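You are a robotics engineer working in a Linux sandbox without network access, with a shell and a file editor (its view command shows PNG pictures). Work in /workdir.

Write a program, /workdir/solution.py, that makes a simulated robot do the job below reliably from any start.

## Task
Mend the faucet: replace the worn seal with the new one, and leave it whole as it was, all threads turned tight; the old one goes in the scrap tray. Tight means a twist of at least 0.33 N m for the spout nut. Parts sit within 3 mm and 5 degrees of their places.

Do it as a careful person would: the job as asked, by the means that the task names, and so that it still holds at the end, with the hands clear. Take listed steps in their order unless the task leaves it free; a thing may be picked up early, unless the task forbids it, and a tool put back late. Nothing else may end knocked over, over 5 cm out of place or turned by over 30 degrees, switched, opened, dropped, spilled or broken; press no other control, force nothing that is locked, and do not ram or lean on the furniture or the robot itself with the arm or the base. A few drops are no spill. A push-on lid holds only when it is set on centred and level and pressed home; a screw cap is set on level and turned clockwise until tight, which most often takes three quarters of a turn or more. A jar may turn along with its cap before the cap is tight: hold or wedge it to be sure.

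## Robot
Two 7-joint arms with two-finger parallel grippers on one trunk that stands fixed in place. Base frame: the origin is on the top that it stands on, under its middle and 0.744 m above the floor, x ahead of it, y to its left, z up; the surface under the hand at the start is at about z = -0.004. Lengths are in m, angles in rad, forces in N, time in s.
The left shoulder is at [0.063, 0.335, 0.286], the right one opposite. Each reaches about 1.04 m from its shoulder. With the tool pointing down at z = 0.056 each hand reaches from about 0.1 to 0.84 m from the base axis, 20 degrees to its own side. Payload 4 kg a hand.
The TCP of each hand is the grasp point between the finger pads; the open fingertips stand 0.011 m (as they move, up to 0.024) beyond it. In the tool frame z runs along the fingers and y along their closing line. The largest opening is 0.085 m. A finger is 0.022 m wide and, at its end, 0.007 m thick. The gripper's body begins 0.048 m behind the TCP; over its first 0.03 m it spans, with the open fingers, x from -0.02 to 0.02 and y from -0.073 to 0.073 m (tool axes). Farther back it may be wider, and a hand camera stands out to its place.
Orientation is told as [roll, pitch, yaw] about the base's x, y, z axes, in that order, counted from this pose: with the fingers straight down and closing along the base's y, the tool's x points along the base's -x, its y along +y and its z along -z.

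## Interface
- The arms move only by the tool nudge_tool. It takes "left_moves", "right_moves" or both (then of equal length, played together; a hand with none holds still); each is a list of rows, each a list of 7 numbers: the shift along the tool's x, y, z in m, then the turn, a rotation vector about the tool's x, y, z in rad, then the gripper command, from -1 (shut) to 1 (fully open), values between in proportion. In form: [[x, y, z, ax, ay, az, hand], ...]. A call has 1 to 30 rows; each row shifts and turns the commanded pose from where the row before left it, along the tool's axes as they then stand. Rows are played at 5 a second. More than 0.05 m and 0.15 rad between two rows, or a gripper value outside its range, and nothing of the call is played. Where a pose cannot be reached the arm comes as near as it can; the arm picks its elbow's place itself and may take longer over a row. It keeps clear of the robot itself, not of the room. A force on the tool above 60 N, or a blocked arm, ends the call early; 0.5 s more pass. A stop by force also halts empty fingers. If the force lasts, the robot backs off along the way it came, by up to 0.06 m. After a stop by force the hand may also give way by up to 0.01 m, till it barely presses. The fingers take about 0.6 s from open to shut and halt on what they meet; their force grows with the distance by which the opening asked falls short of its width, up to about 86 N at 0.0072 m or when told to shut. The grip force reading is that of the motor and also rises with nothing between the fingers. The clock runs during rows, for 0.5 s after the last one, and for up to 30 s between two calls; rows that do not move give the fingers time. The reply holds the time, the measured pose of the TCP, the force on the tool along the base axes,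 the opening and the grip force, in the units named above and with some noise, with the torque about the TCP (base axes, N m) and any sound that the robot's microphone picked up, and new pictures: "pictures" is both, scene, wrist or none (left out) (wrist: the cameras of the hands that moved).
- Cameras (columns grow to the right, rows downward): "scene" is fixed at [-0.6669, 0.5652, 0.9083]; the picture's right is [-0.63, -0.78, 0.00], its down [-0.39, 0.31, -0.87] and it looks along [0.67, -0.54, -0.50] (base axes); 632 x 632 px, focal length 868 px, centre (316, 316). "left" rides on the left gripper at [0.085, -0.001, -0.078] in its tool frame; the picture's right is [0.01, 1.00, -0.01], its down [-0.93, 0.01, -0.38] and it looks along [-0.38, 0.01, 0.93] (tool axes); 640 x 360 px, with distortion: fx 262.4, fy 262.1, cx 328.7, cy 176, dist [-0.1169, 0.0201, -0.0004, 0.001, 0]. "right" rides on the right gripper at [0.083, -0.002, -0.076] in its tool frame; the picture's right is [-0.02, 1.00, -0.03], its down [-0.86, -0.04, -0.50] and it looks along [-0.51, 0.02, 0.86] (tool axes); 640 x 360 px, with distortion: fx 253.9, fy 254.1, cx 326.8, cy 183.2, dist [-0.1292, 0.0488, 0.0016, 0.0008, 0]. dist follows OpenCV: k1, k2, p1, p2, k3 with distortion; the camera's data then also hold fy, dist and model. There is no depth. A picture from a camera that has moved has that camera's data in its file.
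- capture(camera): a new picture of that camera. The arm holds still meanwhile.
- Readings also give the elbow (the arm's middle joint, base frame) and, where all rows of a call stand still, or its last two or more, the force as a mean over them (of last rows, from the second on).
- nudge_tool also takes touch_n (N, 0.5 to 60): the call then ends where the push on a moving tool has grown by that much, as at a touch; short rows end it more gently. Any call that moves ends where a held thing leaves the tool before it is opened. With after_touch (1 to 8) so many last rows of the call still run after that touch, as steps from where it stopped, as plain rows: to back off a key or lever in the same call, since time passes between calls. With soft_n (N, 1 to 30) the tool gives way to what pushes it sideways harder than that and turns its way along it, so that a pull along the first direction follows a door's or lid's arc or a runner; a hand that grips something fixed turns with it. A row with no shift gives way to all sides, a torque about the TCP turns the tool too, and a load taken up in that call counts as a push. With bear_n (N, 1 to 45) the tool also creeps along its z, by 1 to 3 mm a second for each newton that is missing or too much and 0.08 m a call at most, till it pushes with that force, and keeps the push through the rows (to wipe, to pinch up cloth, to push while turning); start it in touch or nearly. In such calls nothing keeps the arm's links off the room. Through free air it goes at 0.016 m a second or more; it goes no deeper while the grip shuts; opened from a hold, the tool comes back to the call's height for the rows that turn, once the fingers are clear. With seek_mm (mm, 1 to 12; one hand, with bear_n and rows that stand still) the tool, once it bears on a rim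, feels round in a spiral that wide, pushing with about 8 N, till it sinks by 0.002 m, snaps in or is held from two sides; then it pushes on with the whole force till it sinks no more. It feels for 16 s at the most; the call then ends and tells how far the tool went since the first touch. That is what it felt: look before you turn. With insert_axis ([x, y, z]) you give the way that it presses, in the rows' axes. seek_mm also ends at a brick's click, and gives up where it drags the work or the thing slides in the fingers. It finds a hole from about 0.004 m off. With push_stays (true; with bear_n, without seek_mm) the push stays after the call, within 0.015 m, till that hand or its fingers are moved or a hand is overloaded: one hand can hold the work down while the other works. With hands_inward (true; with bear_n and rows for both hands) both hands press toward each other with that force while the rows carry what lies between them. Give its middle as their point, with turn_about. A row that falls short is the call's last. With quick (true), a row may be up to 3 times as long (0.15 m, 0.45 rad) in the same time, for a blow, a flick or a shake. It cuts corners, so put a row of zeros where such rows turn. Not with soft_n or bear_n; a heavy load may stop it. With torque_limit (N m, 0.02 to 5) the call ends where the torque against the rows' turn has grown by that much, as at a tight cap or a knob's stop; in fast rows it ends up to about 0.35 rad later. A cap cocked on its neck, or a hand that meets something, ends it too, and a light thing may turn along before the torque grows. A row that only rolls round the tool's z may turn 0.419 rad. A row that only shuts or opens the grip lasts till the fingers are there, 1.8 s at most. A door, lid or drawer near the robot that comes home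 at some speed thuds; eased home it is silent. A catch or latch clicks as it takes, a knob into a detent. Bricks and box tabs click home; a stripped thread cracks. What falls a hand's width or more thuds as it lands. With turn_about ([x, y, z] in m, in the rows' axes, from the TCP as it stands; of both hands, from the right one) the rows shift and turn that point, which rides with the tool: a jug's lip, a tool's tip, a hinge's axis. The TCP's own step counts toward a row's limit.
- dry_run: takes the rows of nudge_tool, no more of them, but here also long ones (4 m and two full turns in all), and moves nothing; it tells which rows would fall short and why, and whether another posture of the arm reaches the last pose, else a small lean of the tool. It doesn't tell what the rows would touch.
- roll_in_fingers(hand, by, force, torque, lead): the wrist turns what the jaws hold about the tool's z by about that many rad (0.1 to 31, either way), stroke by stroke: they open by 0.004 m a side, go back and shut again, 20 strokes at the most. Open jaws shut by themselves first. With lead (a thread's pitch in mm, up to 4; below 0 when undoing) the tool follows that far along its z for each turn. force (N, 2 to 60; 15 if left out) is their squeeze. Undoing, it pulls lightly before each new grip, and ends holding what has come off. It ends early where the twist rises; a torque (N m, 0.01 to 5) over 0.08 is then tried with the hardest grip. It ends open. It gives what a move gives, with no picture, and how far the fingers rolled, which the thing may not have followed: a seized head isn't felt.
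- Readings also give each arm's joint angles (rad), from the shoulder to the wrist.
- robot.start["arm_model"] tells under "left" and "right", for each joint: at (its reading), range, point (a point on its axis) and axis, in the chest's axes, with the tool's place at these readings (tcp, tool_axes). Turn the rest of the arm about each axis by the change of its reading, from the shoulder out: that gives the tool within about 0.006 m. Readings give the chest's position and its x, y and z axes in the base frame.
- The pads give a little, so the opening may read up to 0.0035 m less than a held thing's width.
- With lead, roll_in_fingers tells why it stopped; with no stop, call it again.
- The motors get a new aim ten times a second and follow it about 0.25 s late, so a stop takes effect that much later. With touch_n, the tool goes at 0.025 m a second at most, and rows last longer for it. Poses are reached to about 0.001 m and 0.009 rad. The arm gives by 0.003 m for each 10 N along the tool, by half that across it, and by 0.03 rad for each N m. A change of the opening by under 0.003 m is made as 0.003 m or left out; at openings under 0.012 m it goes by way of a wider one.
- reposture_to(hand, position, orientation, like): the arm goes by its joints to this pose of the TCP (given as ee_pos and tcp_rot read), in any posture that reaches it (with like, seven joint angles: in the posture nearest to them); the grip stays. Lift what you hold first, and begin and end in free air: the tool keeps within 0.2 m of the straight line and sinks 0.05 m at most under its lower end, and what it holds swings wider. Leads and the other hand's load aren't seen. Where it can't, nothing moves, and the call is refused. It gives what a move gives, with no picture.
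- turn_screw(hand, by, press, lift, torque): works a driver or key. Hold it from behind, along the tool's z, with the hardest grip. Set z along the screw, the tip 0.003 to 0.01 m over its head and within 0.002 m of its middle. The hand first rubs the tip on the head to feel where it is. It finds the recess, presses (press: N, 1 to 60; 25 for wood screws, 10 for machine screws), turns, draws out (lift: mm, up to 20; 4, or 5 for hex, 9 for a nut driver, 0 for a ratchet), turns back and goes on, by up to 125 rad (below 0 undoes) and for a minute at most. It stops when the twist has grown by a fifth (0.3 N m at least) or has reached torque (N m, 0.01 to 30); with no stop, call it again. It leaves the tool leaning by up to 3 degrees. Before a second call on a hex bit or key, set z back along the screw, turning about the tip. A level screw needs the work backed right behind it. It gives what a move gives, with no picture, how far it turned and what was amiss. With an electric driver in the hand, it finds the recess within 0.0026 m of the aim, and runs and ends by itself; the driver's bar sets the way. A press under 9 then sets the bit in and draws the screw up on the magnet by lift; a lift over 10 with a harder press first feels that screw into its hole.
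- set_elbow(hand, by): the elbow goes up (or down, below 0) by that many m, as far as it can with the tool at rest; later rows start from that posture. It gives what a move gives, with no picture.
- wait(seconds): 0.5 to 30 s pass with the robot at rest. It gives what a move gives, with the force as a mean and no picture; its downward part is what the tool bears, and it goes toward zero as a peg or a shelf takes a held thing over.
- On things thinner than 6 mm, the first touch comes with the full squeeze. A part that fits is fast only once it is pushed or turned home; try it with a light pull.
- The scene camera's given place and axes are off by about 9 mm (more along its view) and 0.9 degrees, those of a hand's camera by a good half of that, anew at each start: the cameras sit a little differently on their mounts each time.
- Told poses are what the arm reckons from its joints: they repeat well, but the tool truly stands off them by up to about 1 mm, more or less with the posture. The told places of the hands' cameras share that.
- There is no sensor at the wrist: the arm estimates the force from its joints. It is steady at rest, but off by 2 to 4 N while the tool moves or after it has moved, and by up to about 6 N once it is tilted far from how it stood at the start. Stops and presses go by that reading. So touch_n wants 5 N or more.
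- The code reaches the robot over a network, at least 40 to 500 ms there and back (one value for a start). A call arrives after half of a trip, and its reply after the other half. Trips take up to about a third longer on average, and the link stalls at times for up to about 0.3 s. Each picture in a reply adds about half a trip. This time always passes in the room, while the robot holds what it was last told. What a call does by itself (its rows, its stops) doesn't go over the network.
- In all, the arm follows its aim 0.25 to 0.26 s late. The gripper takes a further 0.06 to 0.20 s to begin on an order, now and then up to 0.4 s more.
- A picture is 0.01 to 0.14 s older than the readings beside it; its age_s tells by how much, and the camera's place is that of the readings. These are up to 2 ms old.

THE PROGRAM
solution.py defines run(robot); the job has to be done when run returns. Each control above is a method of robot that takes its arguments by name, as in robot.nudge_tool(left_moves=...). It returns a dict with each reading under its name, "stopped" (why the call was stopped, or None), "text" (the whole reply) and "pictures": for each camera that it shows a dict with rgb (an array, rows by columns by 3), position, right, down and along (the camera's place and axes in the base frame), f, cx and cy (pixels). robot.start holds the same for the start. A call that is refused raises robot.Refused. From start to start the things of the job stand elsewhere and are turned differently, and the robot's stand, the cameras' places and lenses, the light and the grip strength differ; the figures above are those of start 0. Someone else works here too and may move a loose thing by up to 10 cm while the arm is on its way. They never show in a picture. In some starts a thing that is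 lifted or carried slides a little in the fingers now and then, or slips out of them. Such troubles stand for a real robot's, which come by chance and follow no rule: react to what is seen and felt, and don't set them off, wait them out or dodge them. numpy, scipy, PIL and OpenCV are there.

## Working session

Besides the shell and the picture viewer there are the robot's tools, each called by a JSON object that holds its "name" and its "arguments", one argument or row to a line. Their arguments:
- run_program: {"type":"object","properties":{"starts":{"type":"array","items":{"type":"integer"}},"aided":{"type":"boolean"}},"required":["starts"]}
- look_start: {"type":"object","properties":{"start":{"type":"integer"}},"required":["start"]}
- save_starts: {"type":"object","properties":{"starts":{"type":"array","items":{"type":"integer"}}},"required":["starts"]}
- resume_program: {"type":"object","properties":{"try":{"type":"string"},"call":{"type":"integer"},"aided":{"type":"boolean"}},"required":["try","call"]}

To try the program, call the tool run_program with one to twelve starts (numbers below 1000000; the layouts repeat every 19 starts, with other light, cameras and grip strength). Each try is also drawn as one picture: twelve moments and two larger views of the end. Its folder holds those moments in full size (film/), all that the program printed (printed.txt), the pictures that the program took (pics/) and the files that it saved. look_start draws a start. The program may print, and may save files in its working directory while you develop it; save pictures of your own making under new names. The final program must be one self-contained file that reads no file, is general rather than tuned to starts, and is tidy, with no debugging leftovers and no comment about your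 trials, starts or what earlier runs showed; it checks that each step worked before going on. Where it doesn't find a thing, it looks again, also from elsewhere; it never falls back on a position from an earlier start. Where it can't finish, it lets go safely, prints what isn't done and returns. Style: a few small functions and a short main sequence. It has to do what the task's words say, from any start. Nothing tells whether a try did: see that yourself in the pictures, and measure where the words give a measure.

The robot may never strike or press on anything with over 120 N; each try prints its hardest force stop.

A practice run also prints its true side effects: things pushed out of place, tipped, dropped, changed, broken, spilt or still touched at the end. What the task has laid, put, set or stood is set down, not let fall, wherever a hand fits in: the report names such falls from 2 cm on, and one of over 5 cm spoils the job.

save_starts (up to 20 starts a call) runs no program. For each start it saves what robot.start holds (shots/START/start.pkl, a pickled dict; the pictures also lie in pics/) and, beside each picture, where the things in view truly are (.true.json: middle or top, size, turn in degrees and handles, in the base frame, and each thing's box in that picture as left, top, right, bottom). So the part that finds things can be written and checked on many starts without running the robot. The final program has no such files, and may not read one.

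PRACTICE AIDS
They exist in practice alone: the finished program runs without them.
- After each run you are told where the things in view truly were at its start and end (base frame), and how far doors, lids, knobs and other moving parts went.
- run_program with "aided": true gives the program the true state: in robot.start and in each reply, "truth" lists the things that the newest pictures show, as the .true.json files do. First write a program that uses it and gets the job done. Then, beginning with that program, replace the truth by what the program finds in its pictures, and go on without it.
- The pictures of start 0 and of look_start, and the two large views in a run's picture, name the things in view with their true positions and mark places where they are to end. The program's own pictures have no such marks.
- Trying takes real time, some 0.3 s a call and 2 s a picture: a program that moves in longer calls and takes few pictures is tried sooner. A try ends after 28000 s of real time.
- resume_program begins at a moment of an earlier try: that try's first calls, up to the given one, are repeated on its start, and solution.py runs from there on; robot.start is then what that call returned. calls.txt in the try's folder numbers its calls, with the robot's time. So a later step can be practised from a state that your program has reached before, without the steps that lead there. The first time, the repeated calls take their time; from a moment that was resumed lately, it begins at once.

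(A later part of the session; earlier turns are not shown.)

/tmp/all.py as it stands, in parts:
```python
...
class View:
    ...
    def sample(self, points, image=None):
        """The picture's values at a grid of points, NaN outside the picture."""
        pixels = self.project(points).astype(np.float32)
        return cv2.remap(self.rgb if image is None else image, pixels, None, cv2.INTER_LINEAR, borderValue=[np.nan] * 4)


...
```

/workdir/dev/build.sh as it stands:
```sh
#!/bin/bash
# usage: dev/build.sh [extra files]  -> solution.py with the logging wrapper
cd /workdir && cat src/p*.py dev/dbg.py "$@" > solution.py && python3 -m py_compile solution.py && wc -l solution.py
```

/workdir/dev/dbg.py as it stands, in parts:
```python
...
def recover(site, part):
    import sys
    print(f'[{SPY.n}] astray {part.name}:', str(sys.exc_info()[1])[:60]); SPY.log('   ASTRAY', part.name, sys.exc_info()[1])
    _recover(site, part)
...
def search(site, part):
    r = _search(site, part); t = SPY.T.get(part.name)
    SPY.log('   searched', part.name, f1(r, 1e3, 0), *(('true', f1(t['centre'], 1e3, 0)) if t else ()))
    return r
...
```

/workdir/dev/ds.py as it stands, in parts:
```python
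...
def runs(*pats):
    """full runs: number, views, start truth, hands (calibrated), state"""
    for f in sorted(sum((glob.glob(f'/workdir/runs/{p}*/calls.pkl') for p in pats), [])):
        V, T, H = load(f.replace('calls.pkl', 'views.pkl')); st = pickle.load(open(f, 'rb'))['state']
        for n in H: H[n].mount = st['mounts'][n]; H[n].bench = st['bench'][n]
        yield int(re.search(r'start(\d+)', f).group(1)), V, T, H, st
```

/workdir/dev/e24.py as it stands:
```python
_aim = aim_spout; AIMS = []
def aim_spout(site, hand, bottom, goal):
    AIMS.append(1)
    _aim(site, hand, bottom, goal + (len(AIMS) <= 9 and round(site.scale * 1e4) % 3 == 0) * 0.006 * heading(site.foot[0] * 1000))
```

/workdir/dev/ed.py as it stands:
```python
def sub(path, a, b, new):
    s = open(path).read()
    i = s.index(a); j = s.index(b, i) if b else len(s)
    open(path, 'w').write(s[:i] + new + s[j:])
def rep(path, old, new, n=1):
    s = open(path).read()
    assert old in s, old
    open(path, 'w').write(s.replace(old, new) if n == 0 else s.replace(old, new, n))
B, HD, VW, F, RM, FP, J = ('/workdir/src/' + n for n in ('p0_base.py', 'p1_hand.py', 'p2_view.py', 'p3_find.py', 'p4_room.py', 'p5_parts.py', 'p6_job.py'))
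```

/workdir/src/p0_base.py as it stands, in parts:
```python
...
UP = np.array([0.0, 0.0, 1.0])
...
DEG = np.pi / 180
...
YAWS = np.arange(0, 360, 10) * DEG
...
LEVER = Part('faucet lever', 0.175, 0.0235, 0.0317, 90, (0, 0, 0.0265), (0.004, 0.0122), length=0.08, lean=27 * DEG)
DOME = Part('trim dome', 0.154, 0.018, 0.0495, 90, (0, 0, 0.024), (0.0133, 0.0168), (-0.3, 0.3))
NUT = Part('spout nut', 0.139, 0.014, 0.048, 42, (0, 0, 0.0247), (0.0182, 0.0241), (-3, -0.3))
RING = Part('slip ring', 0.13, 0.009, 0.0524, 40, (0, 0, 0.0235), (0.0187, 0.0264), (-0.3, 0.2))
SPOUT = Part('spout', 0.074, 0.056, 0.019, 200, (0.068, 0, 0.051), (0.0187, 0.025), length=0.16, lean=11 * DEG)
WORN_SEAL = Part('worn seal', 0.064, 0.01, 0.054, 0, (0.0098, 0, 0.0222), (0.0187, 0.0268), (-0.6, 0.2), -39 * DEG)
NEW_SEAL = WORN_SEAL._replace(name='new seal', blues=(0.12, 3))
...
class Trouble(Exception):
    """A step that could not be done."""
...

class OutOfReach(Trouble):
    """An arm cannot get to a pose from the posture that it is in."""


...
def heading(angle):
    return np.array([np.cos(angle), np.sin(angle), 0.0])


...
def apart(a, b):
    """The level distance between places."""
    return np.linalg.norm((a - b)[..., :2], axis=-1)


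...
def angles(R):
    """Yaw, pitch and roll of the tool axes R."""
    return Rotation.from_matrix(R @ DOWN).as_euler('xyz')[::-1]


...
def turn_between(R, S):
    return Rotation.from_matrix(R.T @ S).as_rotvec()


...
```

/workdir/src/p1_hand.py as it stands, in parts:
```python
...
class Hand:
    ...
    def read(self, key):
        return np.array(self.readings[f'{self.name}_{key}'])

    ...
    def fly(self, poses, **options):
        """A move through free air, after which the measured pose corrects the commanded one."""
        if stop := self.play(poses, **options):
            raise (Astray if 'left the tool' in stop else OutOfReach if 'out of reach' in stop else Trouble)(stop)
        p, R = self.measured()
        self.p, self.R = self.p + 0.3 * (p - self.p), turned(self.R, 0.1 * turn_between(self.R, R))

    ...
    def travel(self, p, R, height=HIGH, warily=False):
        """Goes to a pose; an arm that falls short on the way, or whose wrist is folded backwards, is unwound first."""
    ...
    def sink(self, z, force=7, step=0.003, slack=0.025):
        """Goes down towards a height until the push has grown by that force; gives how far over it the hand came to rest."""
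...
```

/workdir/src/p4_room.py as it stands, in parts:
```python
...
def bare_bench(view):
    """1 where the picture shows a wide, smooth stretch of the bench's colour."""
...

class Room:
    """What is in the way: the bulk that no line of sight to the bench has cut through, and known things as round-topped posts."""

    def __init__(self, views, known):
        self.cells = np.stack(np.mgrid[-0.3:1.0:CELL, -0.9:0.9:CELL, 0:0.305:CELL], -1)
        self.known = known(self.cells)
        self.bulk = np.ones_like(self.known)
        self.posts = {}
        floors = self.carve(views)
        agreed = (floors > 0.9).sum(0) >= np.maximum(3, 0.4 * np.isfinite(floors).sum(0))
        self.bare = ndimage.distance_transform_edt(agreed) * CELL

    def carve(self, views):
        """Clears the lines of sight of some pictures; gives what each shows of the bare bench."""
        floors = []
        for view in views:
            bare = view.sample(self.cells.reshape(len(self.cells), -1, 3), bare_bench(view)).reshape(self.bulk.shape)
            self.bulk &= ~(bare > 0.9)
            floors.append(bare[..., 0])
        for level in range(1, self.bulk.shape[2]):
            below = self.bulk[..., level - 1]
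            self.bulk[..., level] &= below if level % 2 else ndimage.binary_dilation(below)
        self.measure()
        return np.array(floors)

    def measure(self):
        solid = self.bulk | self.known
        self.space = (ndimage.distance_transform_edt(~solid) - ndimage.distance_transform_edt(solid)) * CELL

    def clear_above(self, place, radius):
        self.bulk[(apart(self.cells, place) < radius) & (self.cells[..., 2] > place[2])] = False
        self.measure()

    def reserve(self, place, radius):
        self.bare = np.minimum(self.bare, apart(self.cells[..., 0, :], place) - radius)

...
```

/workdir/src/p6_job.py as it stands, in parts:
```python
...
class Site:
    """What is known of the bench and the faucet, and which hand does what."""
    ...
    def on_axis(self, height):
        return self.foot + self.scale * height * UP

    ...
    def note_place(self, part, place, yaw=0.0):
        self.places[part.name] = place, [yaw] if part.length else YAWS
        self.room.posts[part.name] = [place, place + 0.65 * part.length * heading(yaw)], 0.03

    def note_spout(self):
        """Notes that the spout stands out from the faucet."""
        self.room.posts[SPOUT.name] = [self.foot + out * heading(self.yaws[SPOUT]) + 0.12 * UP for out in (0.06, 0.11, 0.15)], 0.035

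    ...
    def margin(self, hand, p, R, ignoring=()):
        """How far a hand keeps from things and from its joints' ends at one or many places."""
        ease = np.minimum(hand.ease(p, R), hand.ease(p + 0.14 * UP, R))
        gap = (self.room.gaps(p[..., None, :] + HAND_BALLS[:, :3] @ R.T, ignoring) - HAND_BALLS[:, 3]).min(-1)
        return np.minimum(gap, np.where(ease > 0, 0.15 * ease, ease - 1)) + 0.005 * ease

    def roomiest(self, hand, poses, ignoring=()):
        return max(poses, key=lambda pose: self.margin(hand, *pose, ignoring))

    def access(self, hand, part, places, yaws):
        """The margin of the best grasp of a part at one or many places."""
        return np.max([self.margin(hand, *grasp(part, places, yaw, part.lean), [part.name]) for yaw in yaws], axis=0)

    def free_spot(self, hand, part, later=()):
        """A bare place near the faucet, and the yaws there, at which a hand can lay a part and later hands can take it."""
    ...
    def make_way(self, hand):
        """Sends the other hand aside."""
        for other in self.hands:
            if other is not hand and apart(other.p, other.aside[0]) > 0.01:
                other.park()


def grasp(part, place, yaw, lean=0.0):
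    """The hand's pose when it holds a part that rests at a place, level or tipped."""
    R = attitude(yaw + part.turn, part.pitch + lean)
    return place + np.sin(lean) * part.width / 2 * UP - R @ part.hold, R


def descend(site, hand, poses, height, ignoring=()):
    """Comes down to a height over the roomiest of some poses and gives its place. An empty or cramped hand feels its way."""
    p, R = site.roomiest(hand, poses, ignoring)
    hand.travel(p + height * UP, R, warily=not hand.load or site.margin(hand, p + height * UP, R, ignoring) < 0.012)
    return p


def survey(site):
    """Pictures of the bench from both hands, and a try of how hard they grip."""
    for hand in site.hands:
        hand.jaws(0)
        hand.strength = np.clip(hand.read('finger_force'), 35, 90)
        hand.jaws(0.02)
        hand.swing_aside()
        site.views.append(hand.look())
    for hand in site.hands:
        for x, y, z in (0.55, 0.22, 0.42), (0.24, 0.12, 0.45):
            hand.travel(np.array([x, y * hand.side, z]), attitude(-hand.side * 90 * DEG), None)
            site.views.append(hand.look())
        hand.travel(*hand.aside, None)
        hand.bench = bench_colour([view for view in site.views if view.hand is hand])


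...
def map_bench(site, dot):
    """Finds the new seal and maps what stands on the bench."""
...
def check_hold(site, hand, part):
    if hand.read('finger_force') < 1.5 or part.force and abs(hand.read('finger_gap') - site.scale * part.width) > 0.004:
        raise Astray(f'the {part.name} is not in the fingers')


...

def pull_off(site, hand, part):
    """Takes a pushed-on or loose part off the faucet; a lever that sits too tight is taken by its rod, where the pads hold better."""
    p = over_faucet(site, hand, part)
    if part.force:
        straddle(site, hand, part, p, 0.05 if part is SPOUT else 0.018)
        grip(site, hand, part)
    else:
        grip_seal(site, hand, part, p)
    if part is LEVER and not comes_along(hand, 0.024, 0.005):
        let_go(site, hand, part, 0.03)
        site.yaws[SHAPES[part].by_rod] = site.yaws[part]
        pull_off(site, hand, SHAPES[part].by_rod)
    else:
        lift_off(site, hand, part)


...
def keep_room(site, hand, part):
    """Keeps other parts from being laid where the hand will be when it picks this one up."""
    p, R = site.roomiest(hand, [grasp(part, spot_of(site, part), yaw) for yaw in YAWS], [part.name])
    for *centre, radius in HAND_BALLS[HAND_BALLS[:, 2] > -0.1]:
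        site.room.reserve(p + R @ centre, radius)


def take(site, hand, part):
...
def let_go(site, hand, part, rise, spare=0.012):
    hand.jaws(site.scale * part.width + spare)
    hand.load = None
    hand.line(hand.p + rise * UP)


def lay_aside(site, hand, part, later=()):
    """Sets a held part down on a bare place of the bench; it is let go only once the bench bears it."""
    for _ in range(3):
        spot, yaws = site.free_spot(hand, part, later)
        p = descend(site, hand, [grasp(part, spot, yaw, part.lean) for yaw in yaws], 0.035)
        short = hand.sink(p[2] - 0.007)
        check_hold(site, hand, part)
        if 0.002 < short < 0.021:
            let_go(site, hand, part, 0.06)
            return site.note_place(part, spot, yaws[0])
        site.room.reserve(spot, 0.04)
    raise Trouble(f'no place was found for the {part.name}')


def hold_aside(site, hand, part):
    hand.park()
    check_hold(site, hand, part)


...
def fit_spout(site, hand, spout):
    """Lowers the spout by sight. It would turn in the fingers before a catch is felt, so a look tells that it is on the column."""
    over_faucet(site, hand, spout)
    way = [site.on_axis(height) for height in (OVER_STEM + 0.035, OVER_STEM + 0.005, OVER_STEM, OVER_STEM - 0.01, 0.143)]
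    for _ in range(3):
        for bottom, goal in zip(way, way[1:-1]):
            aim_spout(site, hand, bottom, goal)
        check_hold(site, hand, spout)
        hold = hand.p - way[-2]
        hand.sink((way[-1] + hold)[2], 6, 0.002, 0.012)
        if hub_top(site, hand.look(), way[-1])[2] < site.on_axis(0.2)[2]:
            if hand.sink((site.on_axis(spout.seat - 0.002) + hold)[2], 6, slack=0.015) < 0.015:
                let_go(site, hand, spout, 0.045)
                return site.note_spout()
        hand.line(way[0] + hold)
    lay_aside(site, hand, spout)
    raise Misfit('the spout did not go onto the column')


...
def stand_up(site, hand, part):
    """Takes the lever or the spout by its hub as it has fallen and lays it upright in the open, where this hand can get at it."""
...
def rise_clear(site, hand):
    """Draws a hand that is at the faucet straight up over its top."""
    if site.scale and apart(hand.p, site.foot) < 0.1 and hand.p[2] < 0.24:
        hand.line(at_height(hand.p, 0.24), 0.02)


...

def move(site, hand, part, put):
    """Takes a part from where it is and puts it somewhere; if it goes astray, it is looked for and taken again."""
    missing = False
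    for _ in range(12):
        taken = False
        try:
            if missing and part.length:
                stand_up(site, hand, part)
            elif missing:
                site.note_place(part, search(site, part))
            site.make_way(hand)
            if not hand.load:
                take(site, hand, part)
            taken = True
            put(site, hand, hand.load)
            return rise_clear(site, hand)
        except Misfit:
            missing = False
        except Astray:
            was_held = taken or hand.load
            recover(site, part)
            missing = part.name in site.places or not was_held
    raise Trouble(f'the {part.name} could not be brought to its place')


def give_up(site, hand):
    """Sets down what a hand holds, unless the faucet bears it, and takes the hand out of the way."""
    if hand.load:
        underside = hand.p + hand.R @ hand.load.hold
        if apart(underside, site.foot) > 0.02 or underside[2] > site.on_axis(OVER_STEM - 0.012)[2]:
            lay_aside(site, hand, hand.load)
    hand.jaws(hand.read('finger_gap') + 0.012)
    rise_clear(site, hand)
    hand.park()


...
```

```bash
cd /workdir && cp -r src /tmp/src_053 && python3 - <<'P'
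exec(open('dev/ed.py').read())
rep(RM,'''        self.bulk = np.ones_like(self.known)
''','''        self.seen_through = np.zeros(self.known.shape, int)
''')
sub(RM,'    def carve(self, views):','    def measure(self):','''    def carve(self, views):
        """Clears the lines of sight of some pictures, and what has nothing under it; gives what each shows of the bare bench."""
        floors = []
        for view in views:
            bare = view.sample(self.cells.reshape(len(self.cells), -1, 3), bare_bench(view)).reshape(self.known.shape)
            self.seen_through += bare > 0.9
            floors.append(bare[..., 0])
        pillars = np.logical_and.accumulate(self.seen_through < 3, 2)  # glass or a beige side can pass for the bench in a picture or two
        borne = pillars | (self.seen_through == 0)
        for level in range(1, borne.shape[2]):
            below = borne[..., level - 1]
            borne[..., level] &= below if level % 2 else ndimage.binary_dilation(below)
        borne &= self.seen_through == 0
        self.bulk = borne | pillars & np.logical_or.accumulate(borne[..., ::-1], 2)[..., ::-1]
        self.measure()
        return np.array(floors)

''')
rep(RM,'''        self.bulk[(apart(self.cells, place) < radius) & (self.cells[..., 2] > place[2])] = False
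''','''        clear = (apart(self.cells, place) < radius) & (self.cells[..., 2] > place[2])
        self.bulk[clear], self.seen_through[clear] = False, 3
''')
rep(B,'''class OutOfReach(Trouble):''','''class Blocked(Trouble):
    """A hand has met something on its way."""


class OutOfReach(Trouble):''')
rep(HD,"else OutOfReach if 'out of reach' in stop else Trouble)(stop)","else OutOfReach if 'out of reach' in stop else Blocked)(stop)")
sub(J,'def descend(','def survey(','''def descend(site, hand, poses, height, ignoring=()):
    """Feels its way down to a height over the roomiest of some poses, and gives its place; a hand that meets something turns away."""
    while poses:
        p, R = site.roomiest(hand, poses, ignoring)
        with suppress(Blocked):
            hand.travel(p + height * UP, R, warily=True)
            return p
        poses = [(q, S) for q, S in poses if np.linalg.norm(turn_between(R, S)) > 1 and site.margin(hand, q, S, ignoring) > -0.01]
    raise Blocked('something is in the way')


''')
sub(J,'def lay_aside(','def hold_aside(','''def lay_aside(site, hand, part, later=()):
    """Sets a held part down on a bare place of the bench; it is let go only once the bench bears it."""
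    for _ in range(4):
        spot, yaws = site.free_spot(hand, part, later)
        with suppress(Blocked):
            p = descend(site, hand, [grasp(part, spot, yaw, part.lean) for yaw in yaws], 0.035)
            short = hand.sink(p[2] - 0.007)
            check_hold(site, hand, part)
            if 0.002 < short < 0.021 + 0.07 * part.length:
                let_go(site, hand, part, 0.06)
                return site.note_place(part, spot, yaws[0])
        site.room.reserve(spot, 0.04)
    raise Trouble(f'no place was found for the {part.name}')


''')
rep(J,"    lay_aside(site, hand, spout)\n","    lay_aside(site, hand, spout._replace(pitch=angles(hand.R)[1], hold=tuple(-hold @ hand.R)))\n")
rep(J,'''        pull_off(site, hand, part)
    site.places.pop(part.name, None)
    site.room.posts.pop(part.name, None)
''','''        pull_off(site, hand, part)
''')
sub(J,'def move(','def give_up(','''def move(site, hand, part, put):
    """Takes a part from where it is and puts it somewhere; if it goes astray, it is looked for and taken again."""
    missing = False
    for _ in range(12):
        taken = False
        try:
            if missing and part.length:
                stand_up(site, hand, part)
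            elif missing:
                site.note_place(part, search(site, part))
            missing = False
            site.make_way(hand)
            if not hand.load:
                take(site, hand, part)
            taken = True
            site.forget_place(part)
            put(site, hand, hand.load)
            return rise_clear(site, hand)
        except Misfit:
            continue
        except Astray:
            if hand.load and not part.force and hand.read('finger_force') > 2.2:
                continue  # the robot can take a seal's slide for its loss
            was_held = taken or hand.load
            recover(site, part)
            missing = part.name in site.places or not was_held
    raise Trouble(f'the {part.name} could not be brought to its place')


''')
rep(J,'''    def note_spout(self):''','''    def forget_place(self, part):
        self.places.pop(part.name, None)
        self.room.posts.pop(part.name, None)

    def note_spout(self):''')
s=open('dev/dbg.py').read()
s+='''_bl = Blocked.__init__
def _blocked(self, why):
    print(f'[{SPY.n}] blocked', why[:90]); _bl(self, why)
Blocked.__init__ = _blocked
'''
open('dev/dbg.py','w').write(s)
P
cat > dev/t46.py <<'P'
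# margins with the old and the new Room
exec(open('/workdir/dev/ds.py').read())
New=Room; exec(open('/tmp/src_053/p4_room.py').read()); Old=Room
look_round=lambda *a: []
for n,V,T,H,st in runs(*sys.argv[1:]):
    o=[]
    for Room in Old,New:
        site=Site.__new__(Site); site.hands=[H['right'],H['left']]; site.hand=hand=H[st['work']]; site.views=V[:24]; site.places={}; site.make_way=lambda h:0
        site.facing=st['yaws']['faucet lever']; site.yaws={LEVER:site.facing,SPOUT:st['yaws']['spout']}
        map_bench(site,st['foot']); site.foot=st['foot']; site.scale=st['scale']; site.room.posts.pop(LEVER.name)
        a=site.access(hand,NEW_SEAL,*site.places[NEW_SEAL.name])
        ps=[grasp(WORN_SEAL,site.on_axis(WORN_SEAL.seat),y) for y in YAWS]; ig=['column',SPOUT.name,NEW_SEAL.name]; p,R=site.roomiest(hand,ps,ig)
        s='new %3.0f worn %3.0f @%4.0f'%(a*1e3,site.margin(hand,p,R,ig)*1e3,angles(R)[0]/DEG); keep_room(site,hand,NEW_SEAL)
        nearer=min(site.hands,key=lambda a:apart(a.shoulder,site.foot))
        for h,part in (nearer,LEVER),(nearer,DOME),(hand,NUT),(hand,RING):
            spot,y=site.free_spot(h,part); s+=' %4.0f,%4.0f:%2.0f'%(spot[0]*1e3,spot[1]*1e3,site.access(h,part,spot,y)*1e3); site.note_place(part,spot,y[0])
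        o.append(s)
    print(n,o[0],'' if o[0]==o[1] else '\n    '+o[1],flush=True)
P
python3 dev/t46.py 053 052 041_start193 049_start26
```

```text
193 new  38 worn  19 @  20  550, 390:35  170, -30:36  170, 150:39  430,-280:35 
    new  38 worn  19 @  20  540, 320:37  170, -30:36  170, 150:39  200,  60:34
260 new  20 worn  24 @  10  510, 330:36  260,-270:38  160, 150:36  480, 100:18 
    new  19 worn  24 @  10  510, 330:36  180,-160:37  160, 150:36  460, 120:15
261 new  55 worn  28 @ 140  460, 170:43  150, -70:35  370,-200:24  430,-390:24 
    new  55 worn  26 @ 100  490, 170:36  150, -70:35  360,-200:21  410, 130:24
262 new  -2 worn  26 @ -80  470,  20:35  340, 120:37  190, 170:36  430, 180:54 
263 new  53 worn  25 @-120  510, 170:35  230,   0:38  150,-100:39  530,  80:34 
    new  43 worn  25 @-120  510, 190:34  230,   0:38  150,-110:39  570, 270:32
264 new  42 worn  18 @  20  510, 200:37  430, 390:36  180, 140:40  110,  90:16 
265 new -10 worn  17 @ -30  440, 210:37   90,-110:35   60, 120:14  360, 240:13 
    new -10 worn  17 @ -30  440, 210:37   90,-110:35  360, 240:13   70, 140:12
1017 new  70 worn  25 @-100  580,  80:50  230, 110:65  690, 100:47  630, 190:50 
266 new  43 worn  25 @ -30  340,-190:34  480, 250:35  190,  30:40  130, 120:47 
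    new  43 worn  25 @ -30  340,-190:34  470, 260:43  190,  30:40  130, 120:47
267 new  -9 worn  22 @  10  550, 220:40   90,-120:40  130, 110:42  250, 270:30 
    new  -9 worn  22 @  10  590, 210:37   90,-120:40  130, 110:42  250, 270:30
268 new  30 worn  23 @ -30   70, 160:38  420, 230:36  340, 290:35  160,   0:21 
    new  30 worn  23 @ -40   70, 160:37  420, 230:36  340, 290:35  160,   0:21
269 new  38 worn  20 @  20  480, 380:33  170, -30:37  170, 150:39  200,  60:33 
    new  38 worn  20 @  20  100,-100:34  430, 440:35  170, 150:39  190,  40:38
270 new -36 worn  17 @ -90  430,  30:36  490, 160:41  130, 140:33  390, 170:37 
271 new  25 worn  17 @  10  450,-260:39  180,  10:24  150, 120:47  560,-290:60 
    new  25 worn  17 @  10  490,-250:36  180,  10:24  150, 120:47  440,-350:37
272 new  58 worn  21 @ -80  440,  90:40  340, 190:47  420,-590:45  160, -10:21 
    new  58 worn  21 @ -80  440,  90:40  340, 190:47  160, -10:22  420,-520:34
273 new  -6 worn  27 @ -30  530, 240:31  550, 140:30  340,-160:22  200, 200:24 
    new  -6 worn  26 @ -80  530, 240:31  550, 140:26  200, 200:24  260, 320:31
274 new  82 worn  21 @ 120  240,-130:35  190, -20:35  150,  80:41  520,-300:61 
    new  82 worn  21 @ 120  240,-130:35  190, -20:35  150,  80:39  520,-300:56
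275 new  34 worn  22 @  10  310,-120:38  260,-270:38  110, 130:36  140,  40:23 
    new  34 worn  19 @  10  310,-120:38  260,-270:38  110, 130:36  140,  40:23
276 new  72 worn  26 @-110  580,  70:50  230, 110:65  690, 100:47  620, 190:53 
277 new  31 worn  18 @  20  290,   0:42  530, 300:37  210, 170:41  170,  70:46 
278 new  71 worn  18 @ 140  290,  50:36  440, 340:38  140, 120:50  420,-100:46 
    new  70 worn  17 @ 120  290,  50:36  440, 340:37  140, 120:50  400,-100:48
279 new  26 worn  24 @  10  530, 320:46  480, 120:33  160, 150:36   90, 100:16 
    new  20 worn  24 @  10  530, 320:46  180,-160:37  160, 150:36  460, 110:17
280 new  48 worn  26 @  90  460, 290:37  150, -70:41  410,-390:31  370,-200:24 
281 new   0 worn  27 @ -80  450,  40:35  350, 130:40  530, 160:36  380,-520:37 
282 new  41 worn  27 @ -20  360,  10:45  690,-230:37  190, -20:39  450, 270:45 
    new  25 worn  27 @ -20  360,  10:45  690,-230:37  190, -20:39  150,-120:43
```

```bash
cd /workdir && python3 - <<'P'
s=open('/tmp/src_053/p4_room.py').read(); s=s[s.index('class Room'):].replace('class Room','class OldRoom')
open('dev/e25.py','w').write(s+'''
_aim = aim_spout; AIMS = []
def aim_spout(site, hand, bottom, goal):
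    AIMS.append(1)
    _aim(site, hand, bottom, goal + (len(AIMS) <= 9 and apart(site.foot, np.array([.519, -.059, 0])) < 0.004) * 0.006 * heading(519))
NewRoom = Room
def Room(*a): return (OldRoom if apart(SPY.site.foot, np.array([.308, .117, 0])) < 0.004 else NewRoom)(*a)
''')
P
dev/build.sh dev/e25.py
```

```text
1615 solution.py
```

{"name": "run_program", "arguments": {
  "starts": [276,279,282,283,284,285,286,287,288,289],
  "aided": true
}}

```text
start 276: the simulator could not run this start; take another

start 279: the simulator could not run this start; take another

start 282: the simulator could not run this start; take another

start 283: the simulator could not run this start; take another

start 284: the simulator could not run this start; take another

start 285: the simulator could not run this start; take another

start 286: the simulator could not run this start; take another

start 287: the simulator could not run this start; take another

start 288: the simulator could not run this start; take another

start 289: the simulator could not run this start; take another
```

```bash
cd /workdir; df -h /workdir /tmp; free -m; du -sh runs /tmp 2>/dev/null; ls -la runs/054_start276 2>/dev/null | head; ls runs | tail -3; ps aux --sort=-%mem | head -5 | cut -c1-160; python3 -c "import solution; print('imports ok')"
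```

```text
Filesystem      Size  Used Avail Use% Mounted on
/dev/vda        252G   12G   70G  14% /
/dev/vda        252G   12G   70G  14% /
               total        used        free      shared  buff/cache   available
Mem:            3983         388        3533          13         303        3595
Swap:              0           0           0
9.0G	runs
618M	/tmp
total 164
drwxr-xr-x   4 agent agent  4096 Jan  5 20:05 .
drwxr-xr-x 240 agent agent 12288 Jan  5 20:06 ..
drwxr-xr-x   2 agent agent 16384 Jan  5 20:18 .link
-rw-r--r--   1 agent agent 41664 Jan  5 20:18 log.txt
drwxr-xr-x   2 agent agent  4096 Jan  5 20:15 pics
-rw-r--r--   1 agent agent   137 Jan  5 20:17 printed.txt
-rw-r--r--   1 agent agent 76820 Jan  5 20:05 solution.py
054_start287
054_start288
054_start289
USER       PID %CPU %MEM    VSZ   RSS TTY      STAT START   TIME COMMAND
root         1  0.4  0.3  68216 15060 ?        S<Ll 02:31   4:38 /process_api --firecracker-init --addr 0.0.0.0:2024 --max-ws-buffer-size 32768 --block-local-co
agent    15869  0.0  0.1   7112  4212 ?        R    20:19   0:00 ps aux --sort=-%mem
agent      451  0.0  0.0   6148  3652 ?        Ss   02:31   0:00 bash /dev/fd/3
imports ok
```

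```bash
cd /workdir && for d in runs/054_*; do echo "== $d $(stat -c %y $d/log.txt | cut -c12-19)"; cat $d/printed.txt; grep -E '^[0-9]+ ' $d/log.txt | tail -1 | cut -c1-110; done
```

```text
== runs/054_start276 20:18:33
[160] astray spout nut: stopped in row 8 (left hand): the held thing left the tool; 
[212] astray spout: the spout is not in the fingers
235 t=706.2 pull_off/grip_seal:worn l p=[532.2 -75.6 82.8] a=[-110 -39 -0] e=[-0.5 -0.7 0.2] er=[-1 4 -4] F=[-
== runs/054_start279 20:18:30
225 t=625.9 rise_clear/line:seal r p=[302.0 115.8 239.9] a=[10 -39 1] e=[0.5 0.1 -0.1] er=[7 -3 1] F=[-3 -1 -1
== runs/054_start282 20:18:32
[87] astray trim dome: stopped in row 5 (right hand): the held thing left the tool;
248 t=697.5 pick_up/straddle/sink:seal l p=[677.0 165.8 22.1] a=[20 -39 0] e=[0.3 -0.0 -0.6] er=[1 0 -0] F=[-0
== runs/054_start283 20:18:31
251 t=664.0 pick_up/jaws:ring r p=[360.9 -480.3 449.9] a=[90 10 -0] e=[0.7 -0.2 -0.2] er=[1 -2 3] F=[0 -1 -3] 
== runs/054_start284 20:18:33
[177] astray slip ring: the slip ring is not in the fingers
248 t=728.3 pick_up/hover/descend/travel/follow_route:seal r p=[342.9 206.4 310.8] a=[140 -8 0] e=[-0.0 -0.2 -
== runs/054_start285 20:18:32
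230 t=636.5 slip_on/tamp/line:seal r p=[365.0 13.0 99.0] a=[-30 -39 0] e=[-0.2 -0.3 -0.6] er=[2 -0 1] F=[-1 0 
== runs/054_start286 20:18:31
[165] astray spout nut: the spout nut is not in the fingers
254 t=728.8 pick_up/line:seal r p=[106.0 125.2 59.6] a=[-140 -39 0] e=[0.6 0.0 0.6] er=[2 -3 0] F=[0 -1 -0] Tz
== runs/054_start287 20:18:34
228 fit_spout/aim_spout/aim_spout/look:spout pic 29
== runs/054_start288 20:18:33
[87] astray trim dome: stopped in row 5 (left hand): the held thing left the tool; 
233 t=648.0 pick_up/straddle/jaws:seal r p=[179.6 -247.7 56.2] a=[-150 -39 -0] e=[-0.3 0.1 0.1] er=[0 4 -2] F=
== runs/054_start289 20:18:32
224 t=666.8 scrap/sink:worn r p=[263.2 -302.5 26.5] a=[147 -15 -0] e=[0.3 -0.3 0.6] er=[2 0 1] F=[-1 1 1] Tz=-
```

```bash
cd /workdir && ls && ls dev src old | head -200 && cat dev/e25.py && cat dev/build.sh dev/final.sh && wc -l src/*
```

```text
__pycache__
dev
old
pics
runs
shots
solution.py
src
start0
v
dev:
belief.py
build.sh
cheat.py
dbg.py
ds.py
e1.py
e10.py
e11.py
e12.py
e13.py
e14.py
e15.py
e16.py
e17.py
e18.py
e19.py
e2.py
e20.py
e21.py
e22.py
e23.py
e24.py
e25.py
e3.py
e4.py
e5.py
e6.py
e7.py
e8.py
e9.py
ed.py
events.py
final.sh
lg.sh
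lh.sh
lib0.py
mont.py
pr.sh
res.py
s1.py
st.py
state.py
t1.py
t10.py
t11.py
t12.py
t13.py
t14.py
t15.py
t16.py
t17.py
t18.py
t19.py
t2.py
t20.py
t21.py
t22.py
t23.py
t24.py
t25.py
t26.py
t27.py
t28.py
t29.py
t3.py
t30.py
t31.py
t32.py
t33.py
t34.py
t35.py
t36.py
t37.py
t38.py
t39.py
t4.py
t40.py
t41.py
t42.py
t43.py
t44.py
t45.py
t46.py
t5.py
t6.py
t7.py
t8.py
t9.py
tight.py
vw.py

old:
ctx3
solution_044.py
solution_050.py
src_ctx2
src_ctx6a
src_ctx7a
src_ctx8a
src_ctx8b
src_ctx9a

src:
p0_base.py
p1_hand.py
p2_view.py
p3_find.py
p4_room.py
p5_parts.py
p6_job.py
class OldRoom:
    """What is in the way: the bulk that no line of sight to the bench has cut through, and known things as round-topped posts."""

    def __init__(self, views, known):
        self.cells = np.stack(np.mgrid[-0.3:1.0:CELL, -0.9:0.9:CELL, 0:0.305:CELL], -1)
        self.known = known(self.cells)
        self.bulk = np.ones_like(self.known)
        self.posts = {}
        floors = self.carve(views)
        agreed = (floors > 0.9).sum(0) >= np.maximum(3, 0.4 * np.isfinite(floors).sum(0))
        self.bare = ndimage.distance_transform_edt(agreed) * CELL

    def carve(self, views):
        """Clears the lines of sight of some pictures; gives what each shows of the bare bench."""
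        floors = []
        for view in views:
            bare = view.sample(self.cells.reshape(len(self.cells), -1, 3), bare_bench(view)).reshape(self.bulk.shape)
            self.bulk &= ~(bare > 0.9)
            floors.append(bare[..., 0])
        for level in range(1, self.bulk.shape[2]):
            below = self.bulk[..., level - 1]
            self.bulk[..., level] &= below if level % 2 else ndimage.binary_dilation(below)
        self.measure()
        return np.array(floors)

    def measure(self):
        solid = self.bulk | self.known
        self.space = (ndimage.distance_transform_edt(~solid) - ndimage.distance_transform_edt(solid)) * CELL

    def clear_above(self, place, radius):
        self.bulk[(apart(self.cells, place) < radius) & (self.cells[..., 2] > place[2])] = False
        self.measure()

    def reserve(self, place, radius):
        self.bare = np.minimum(self.bare, apart(self.cells[..., 0, :], place) - radius)

    def bare_round(self, places):
        """How far the bench is bare round each place."""
        bare = ndimage.map_coordinates(self.bare, ((places - self.cells[0, 0, 0]) / CELL).T[:2], order=1)
        return np.minimum(bare, self.gaps(places))

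    def gaps(self, points, ignoring=()):
        """How much room there is round each point."""
        flat = points.reshape(-1, 3)
        room = ndimage.map_coordinates(self.space, ((flat - self.cells[0, 0, 0]) / CELL).T, order=1, mode='nearest')
        over = flat[:, 2] - self.cells[0, 0, -1, 2]
        room = np.where(over > 0, np.hypot(room.clip(0), over), room)
        for name, (tops, radii) in self.posts.items():
            if name not in ignoring:
                tops = np.array(tops)
                distance = np.hypot(cdist(flat[:, :2], tops[:, :2]), (flat[:, 2:] - tops[:, 2]).clip(0))
                room = np.minimum(room, (distance - radii).min(1))
        return room.reshape(points.shape[:-1])

_aim = aim_spout; AIMS = []
def aim_spout(site, hand, bottom, goal):
    AIMS.append(1)
    _aim(site, hand, bottom, goal + (len(AIMS) <= 9 and apart(site.foot, np.array([.519, -.059, 0])) < 0.004) * 0.006 * heading(519))
NewRoom = Room
def Room(*a): return (OldRoom if apart(SPY.site.foot, np.array([.308, .117, 0])) < 0.004 else NewRoom)(*a)
#!/bin/bash
# usage: dev/build.sh [extra files]  -> solution.py with the logging wrapper
cd /workdir && cat src/p*.py dev/dbg.py "$@" > solution.py && python3 -m py_compile solution.py && wc -l solution.py
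#!/bin/bash
cd /workdir && cat src/p*.py > solution.py && python3 -m py_compile solution.py && wc -l solution.py && python3 - <<'P'
import ast,re,collections
s=open('/workdir/solution.py').read(); t=ast.parse(s)
names=[n.name for n in ast.walk(t) if isinstance(n,(ast.FunctionDef,ast.ClassDef))]+[x.id for n in t.body if isinstance(n,ast.Assign) for y in n.targets for x in ast.walk(y) if isinstance(x,ast.Name)]+[a.asname or a.name for n in t.body if isinstance(n,(ast.Import,ast.ImportFrom)) for a in n.names]
print('unused:',[n for n in names if len(re.findall(r'\b'+n+r'\b',s))<2])
for f in ast.walk(t):
    if isinstance(f,ast.FunctionDef):
        st={x.id for x in ast.walk(f) if isinstance(x,ast.Name) and isinstance(x.ctx,ast.Store)}|{a.arg for a in f.args.args}
        ld={x.id for x in ast.walk(f) if isinstance(x,ast.Name) and isinstance(x.ctx,ast.Load)}
        if u:=st-ld-{'_','self'}: print(f.name,u)
print('longest line',max(map(len,s.splitlines())))
P
  125 src/p0_base.py
  158 src/p1_hand.py
   46 src/p2_view.py
   93 src/p3_find.py
   83 src/p4_room.py
   76 src/p5_parts.py
  849 src/p6_job.py
 1430 total
```

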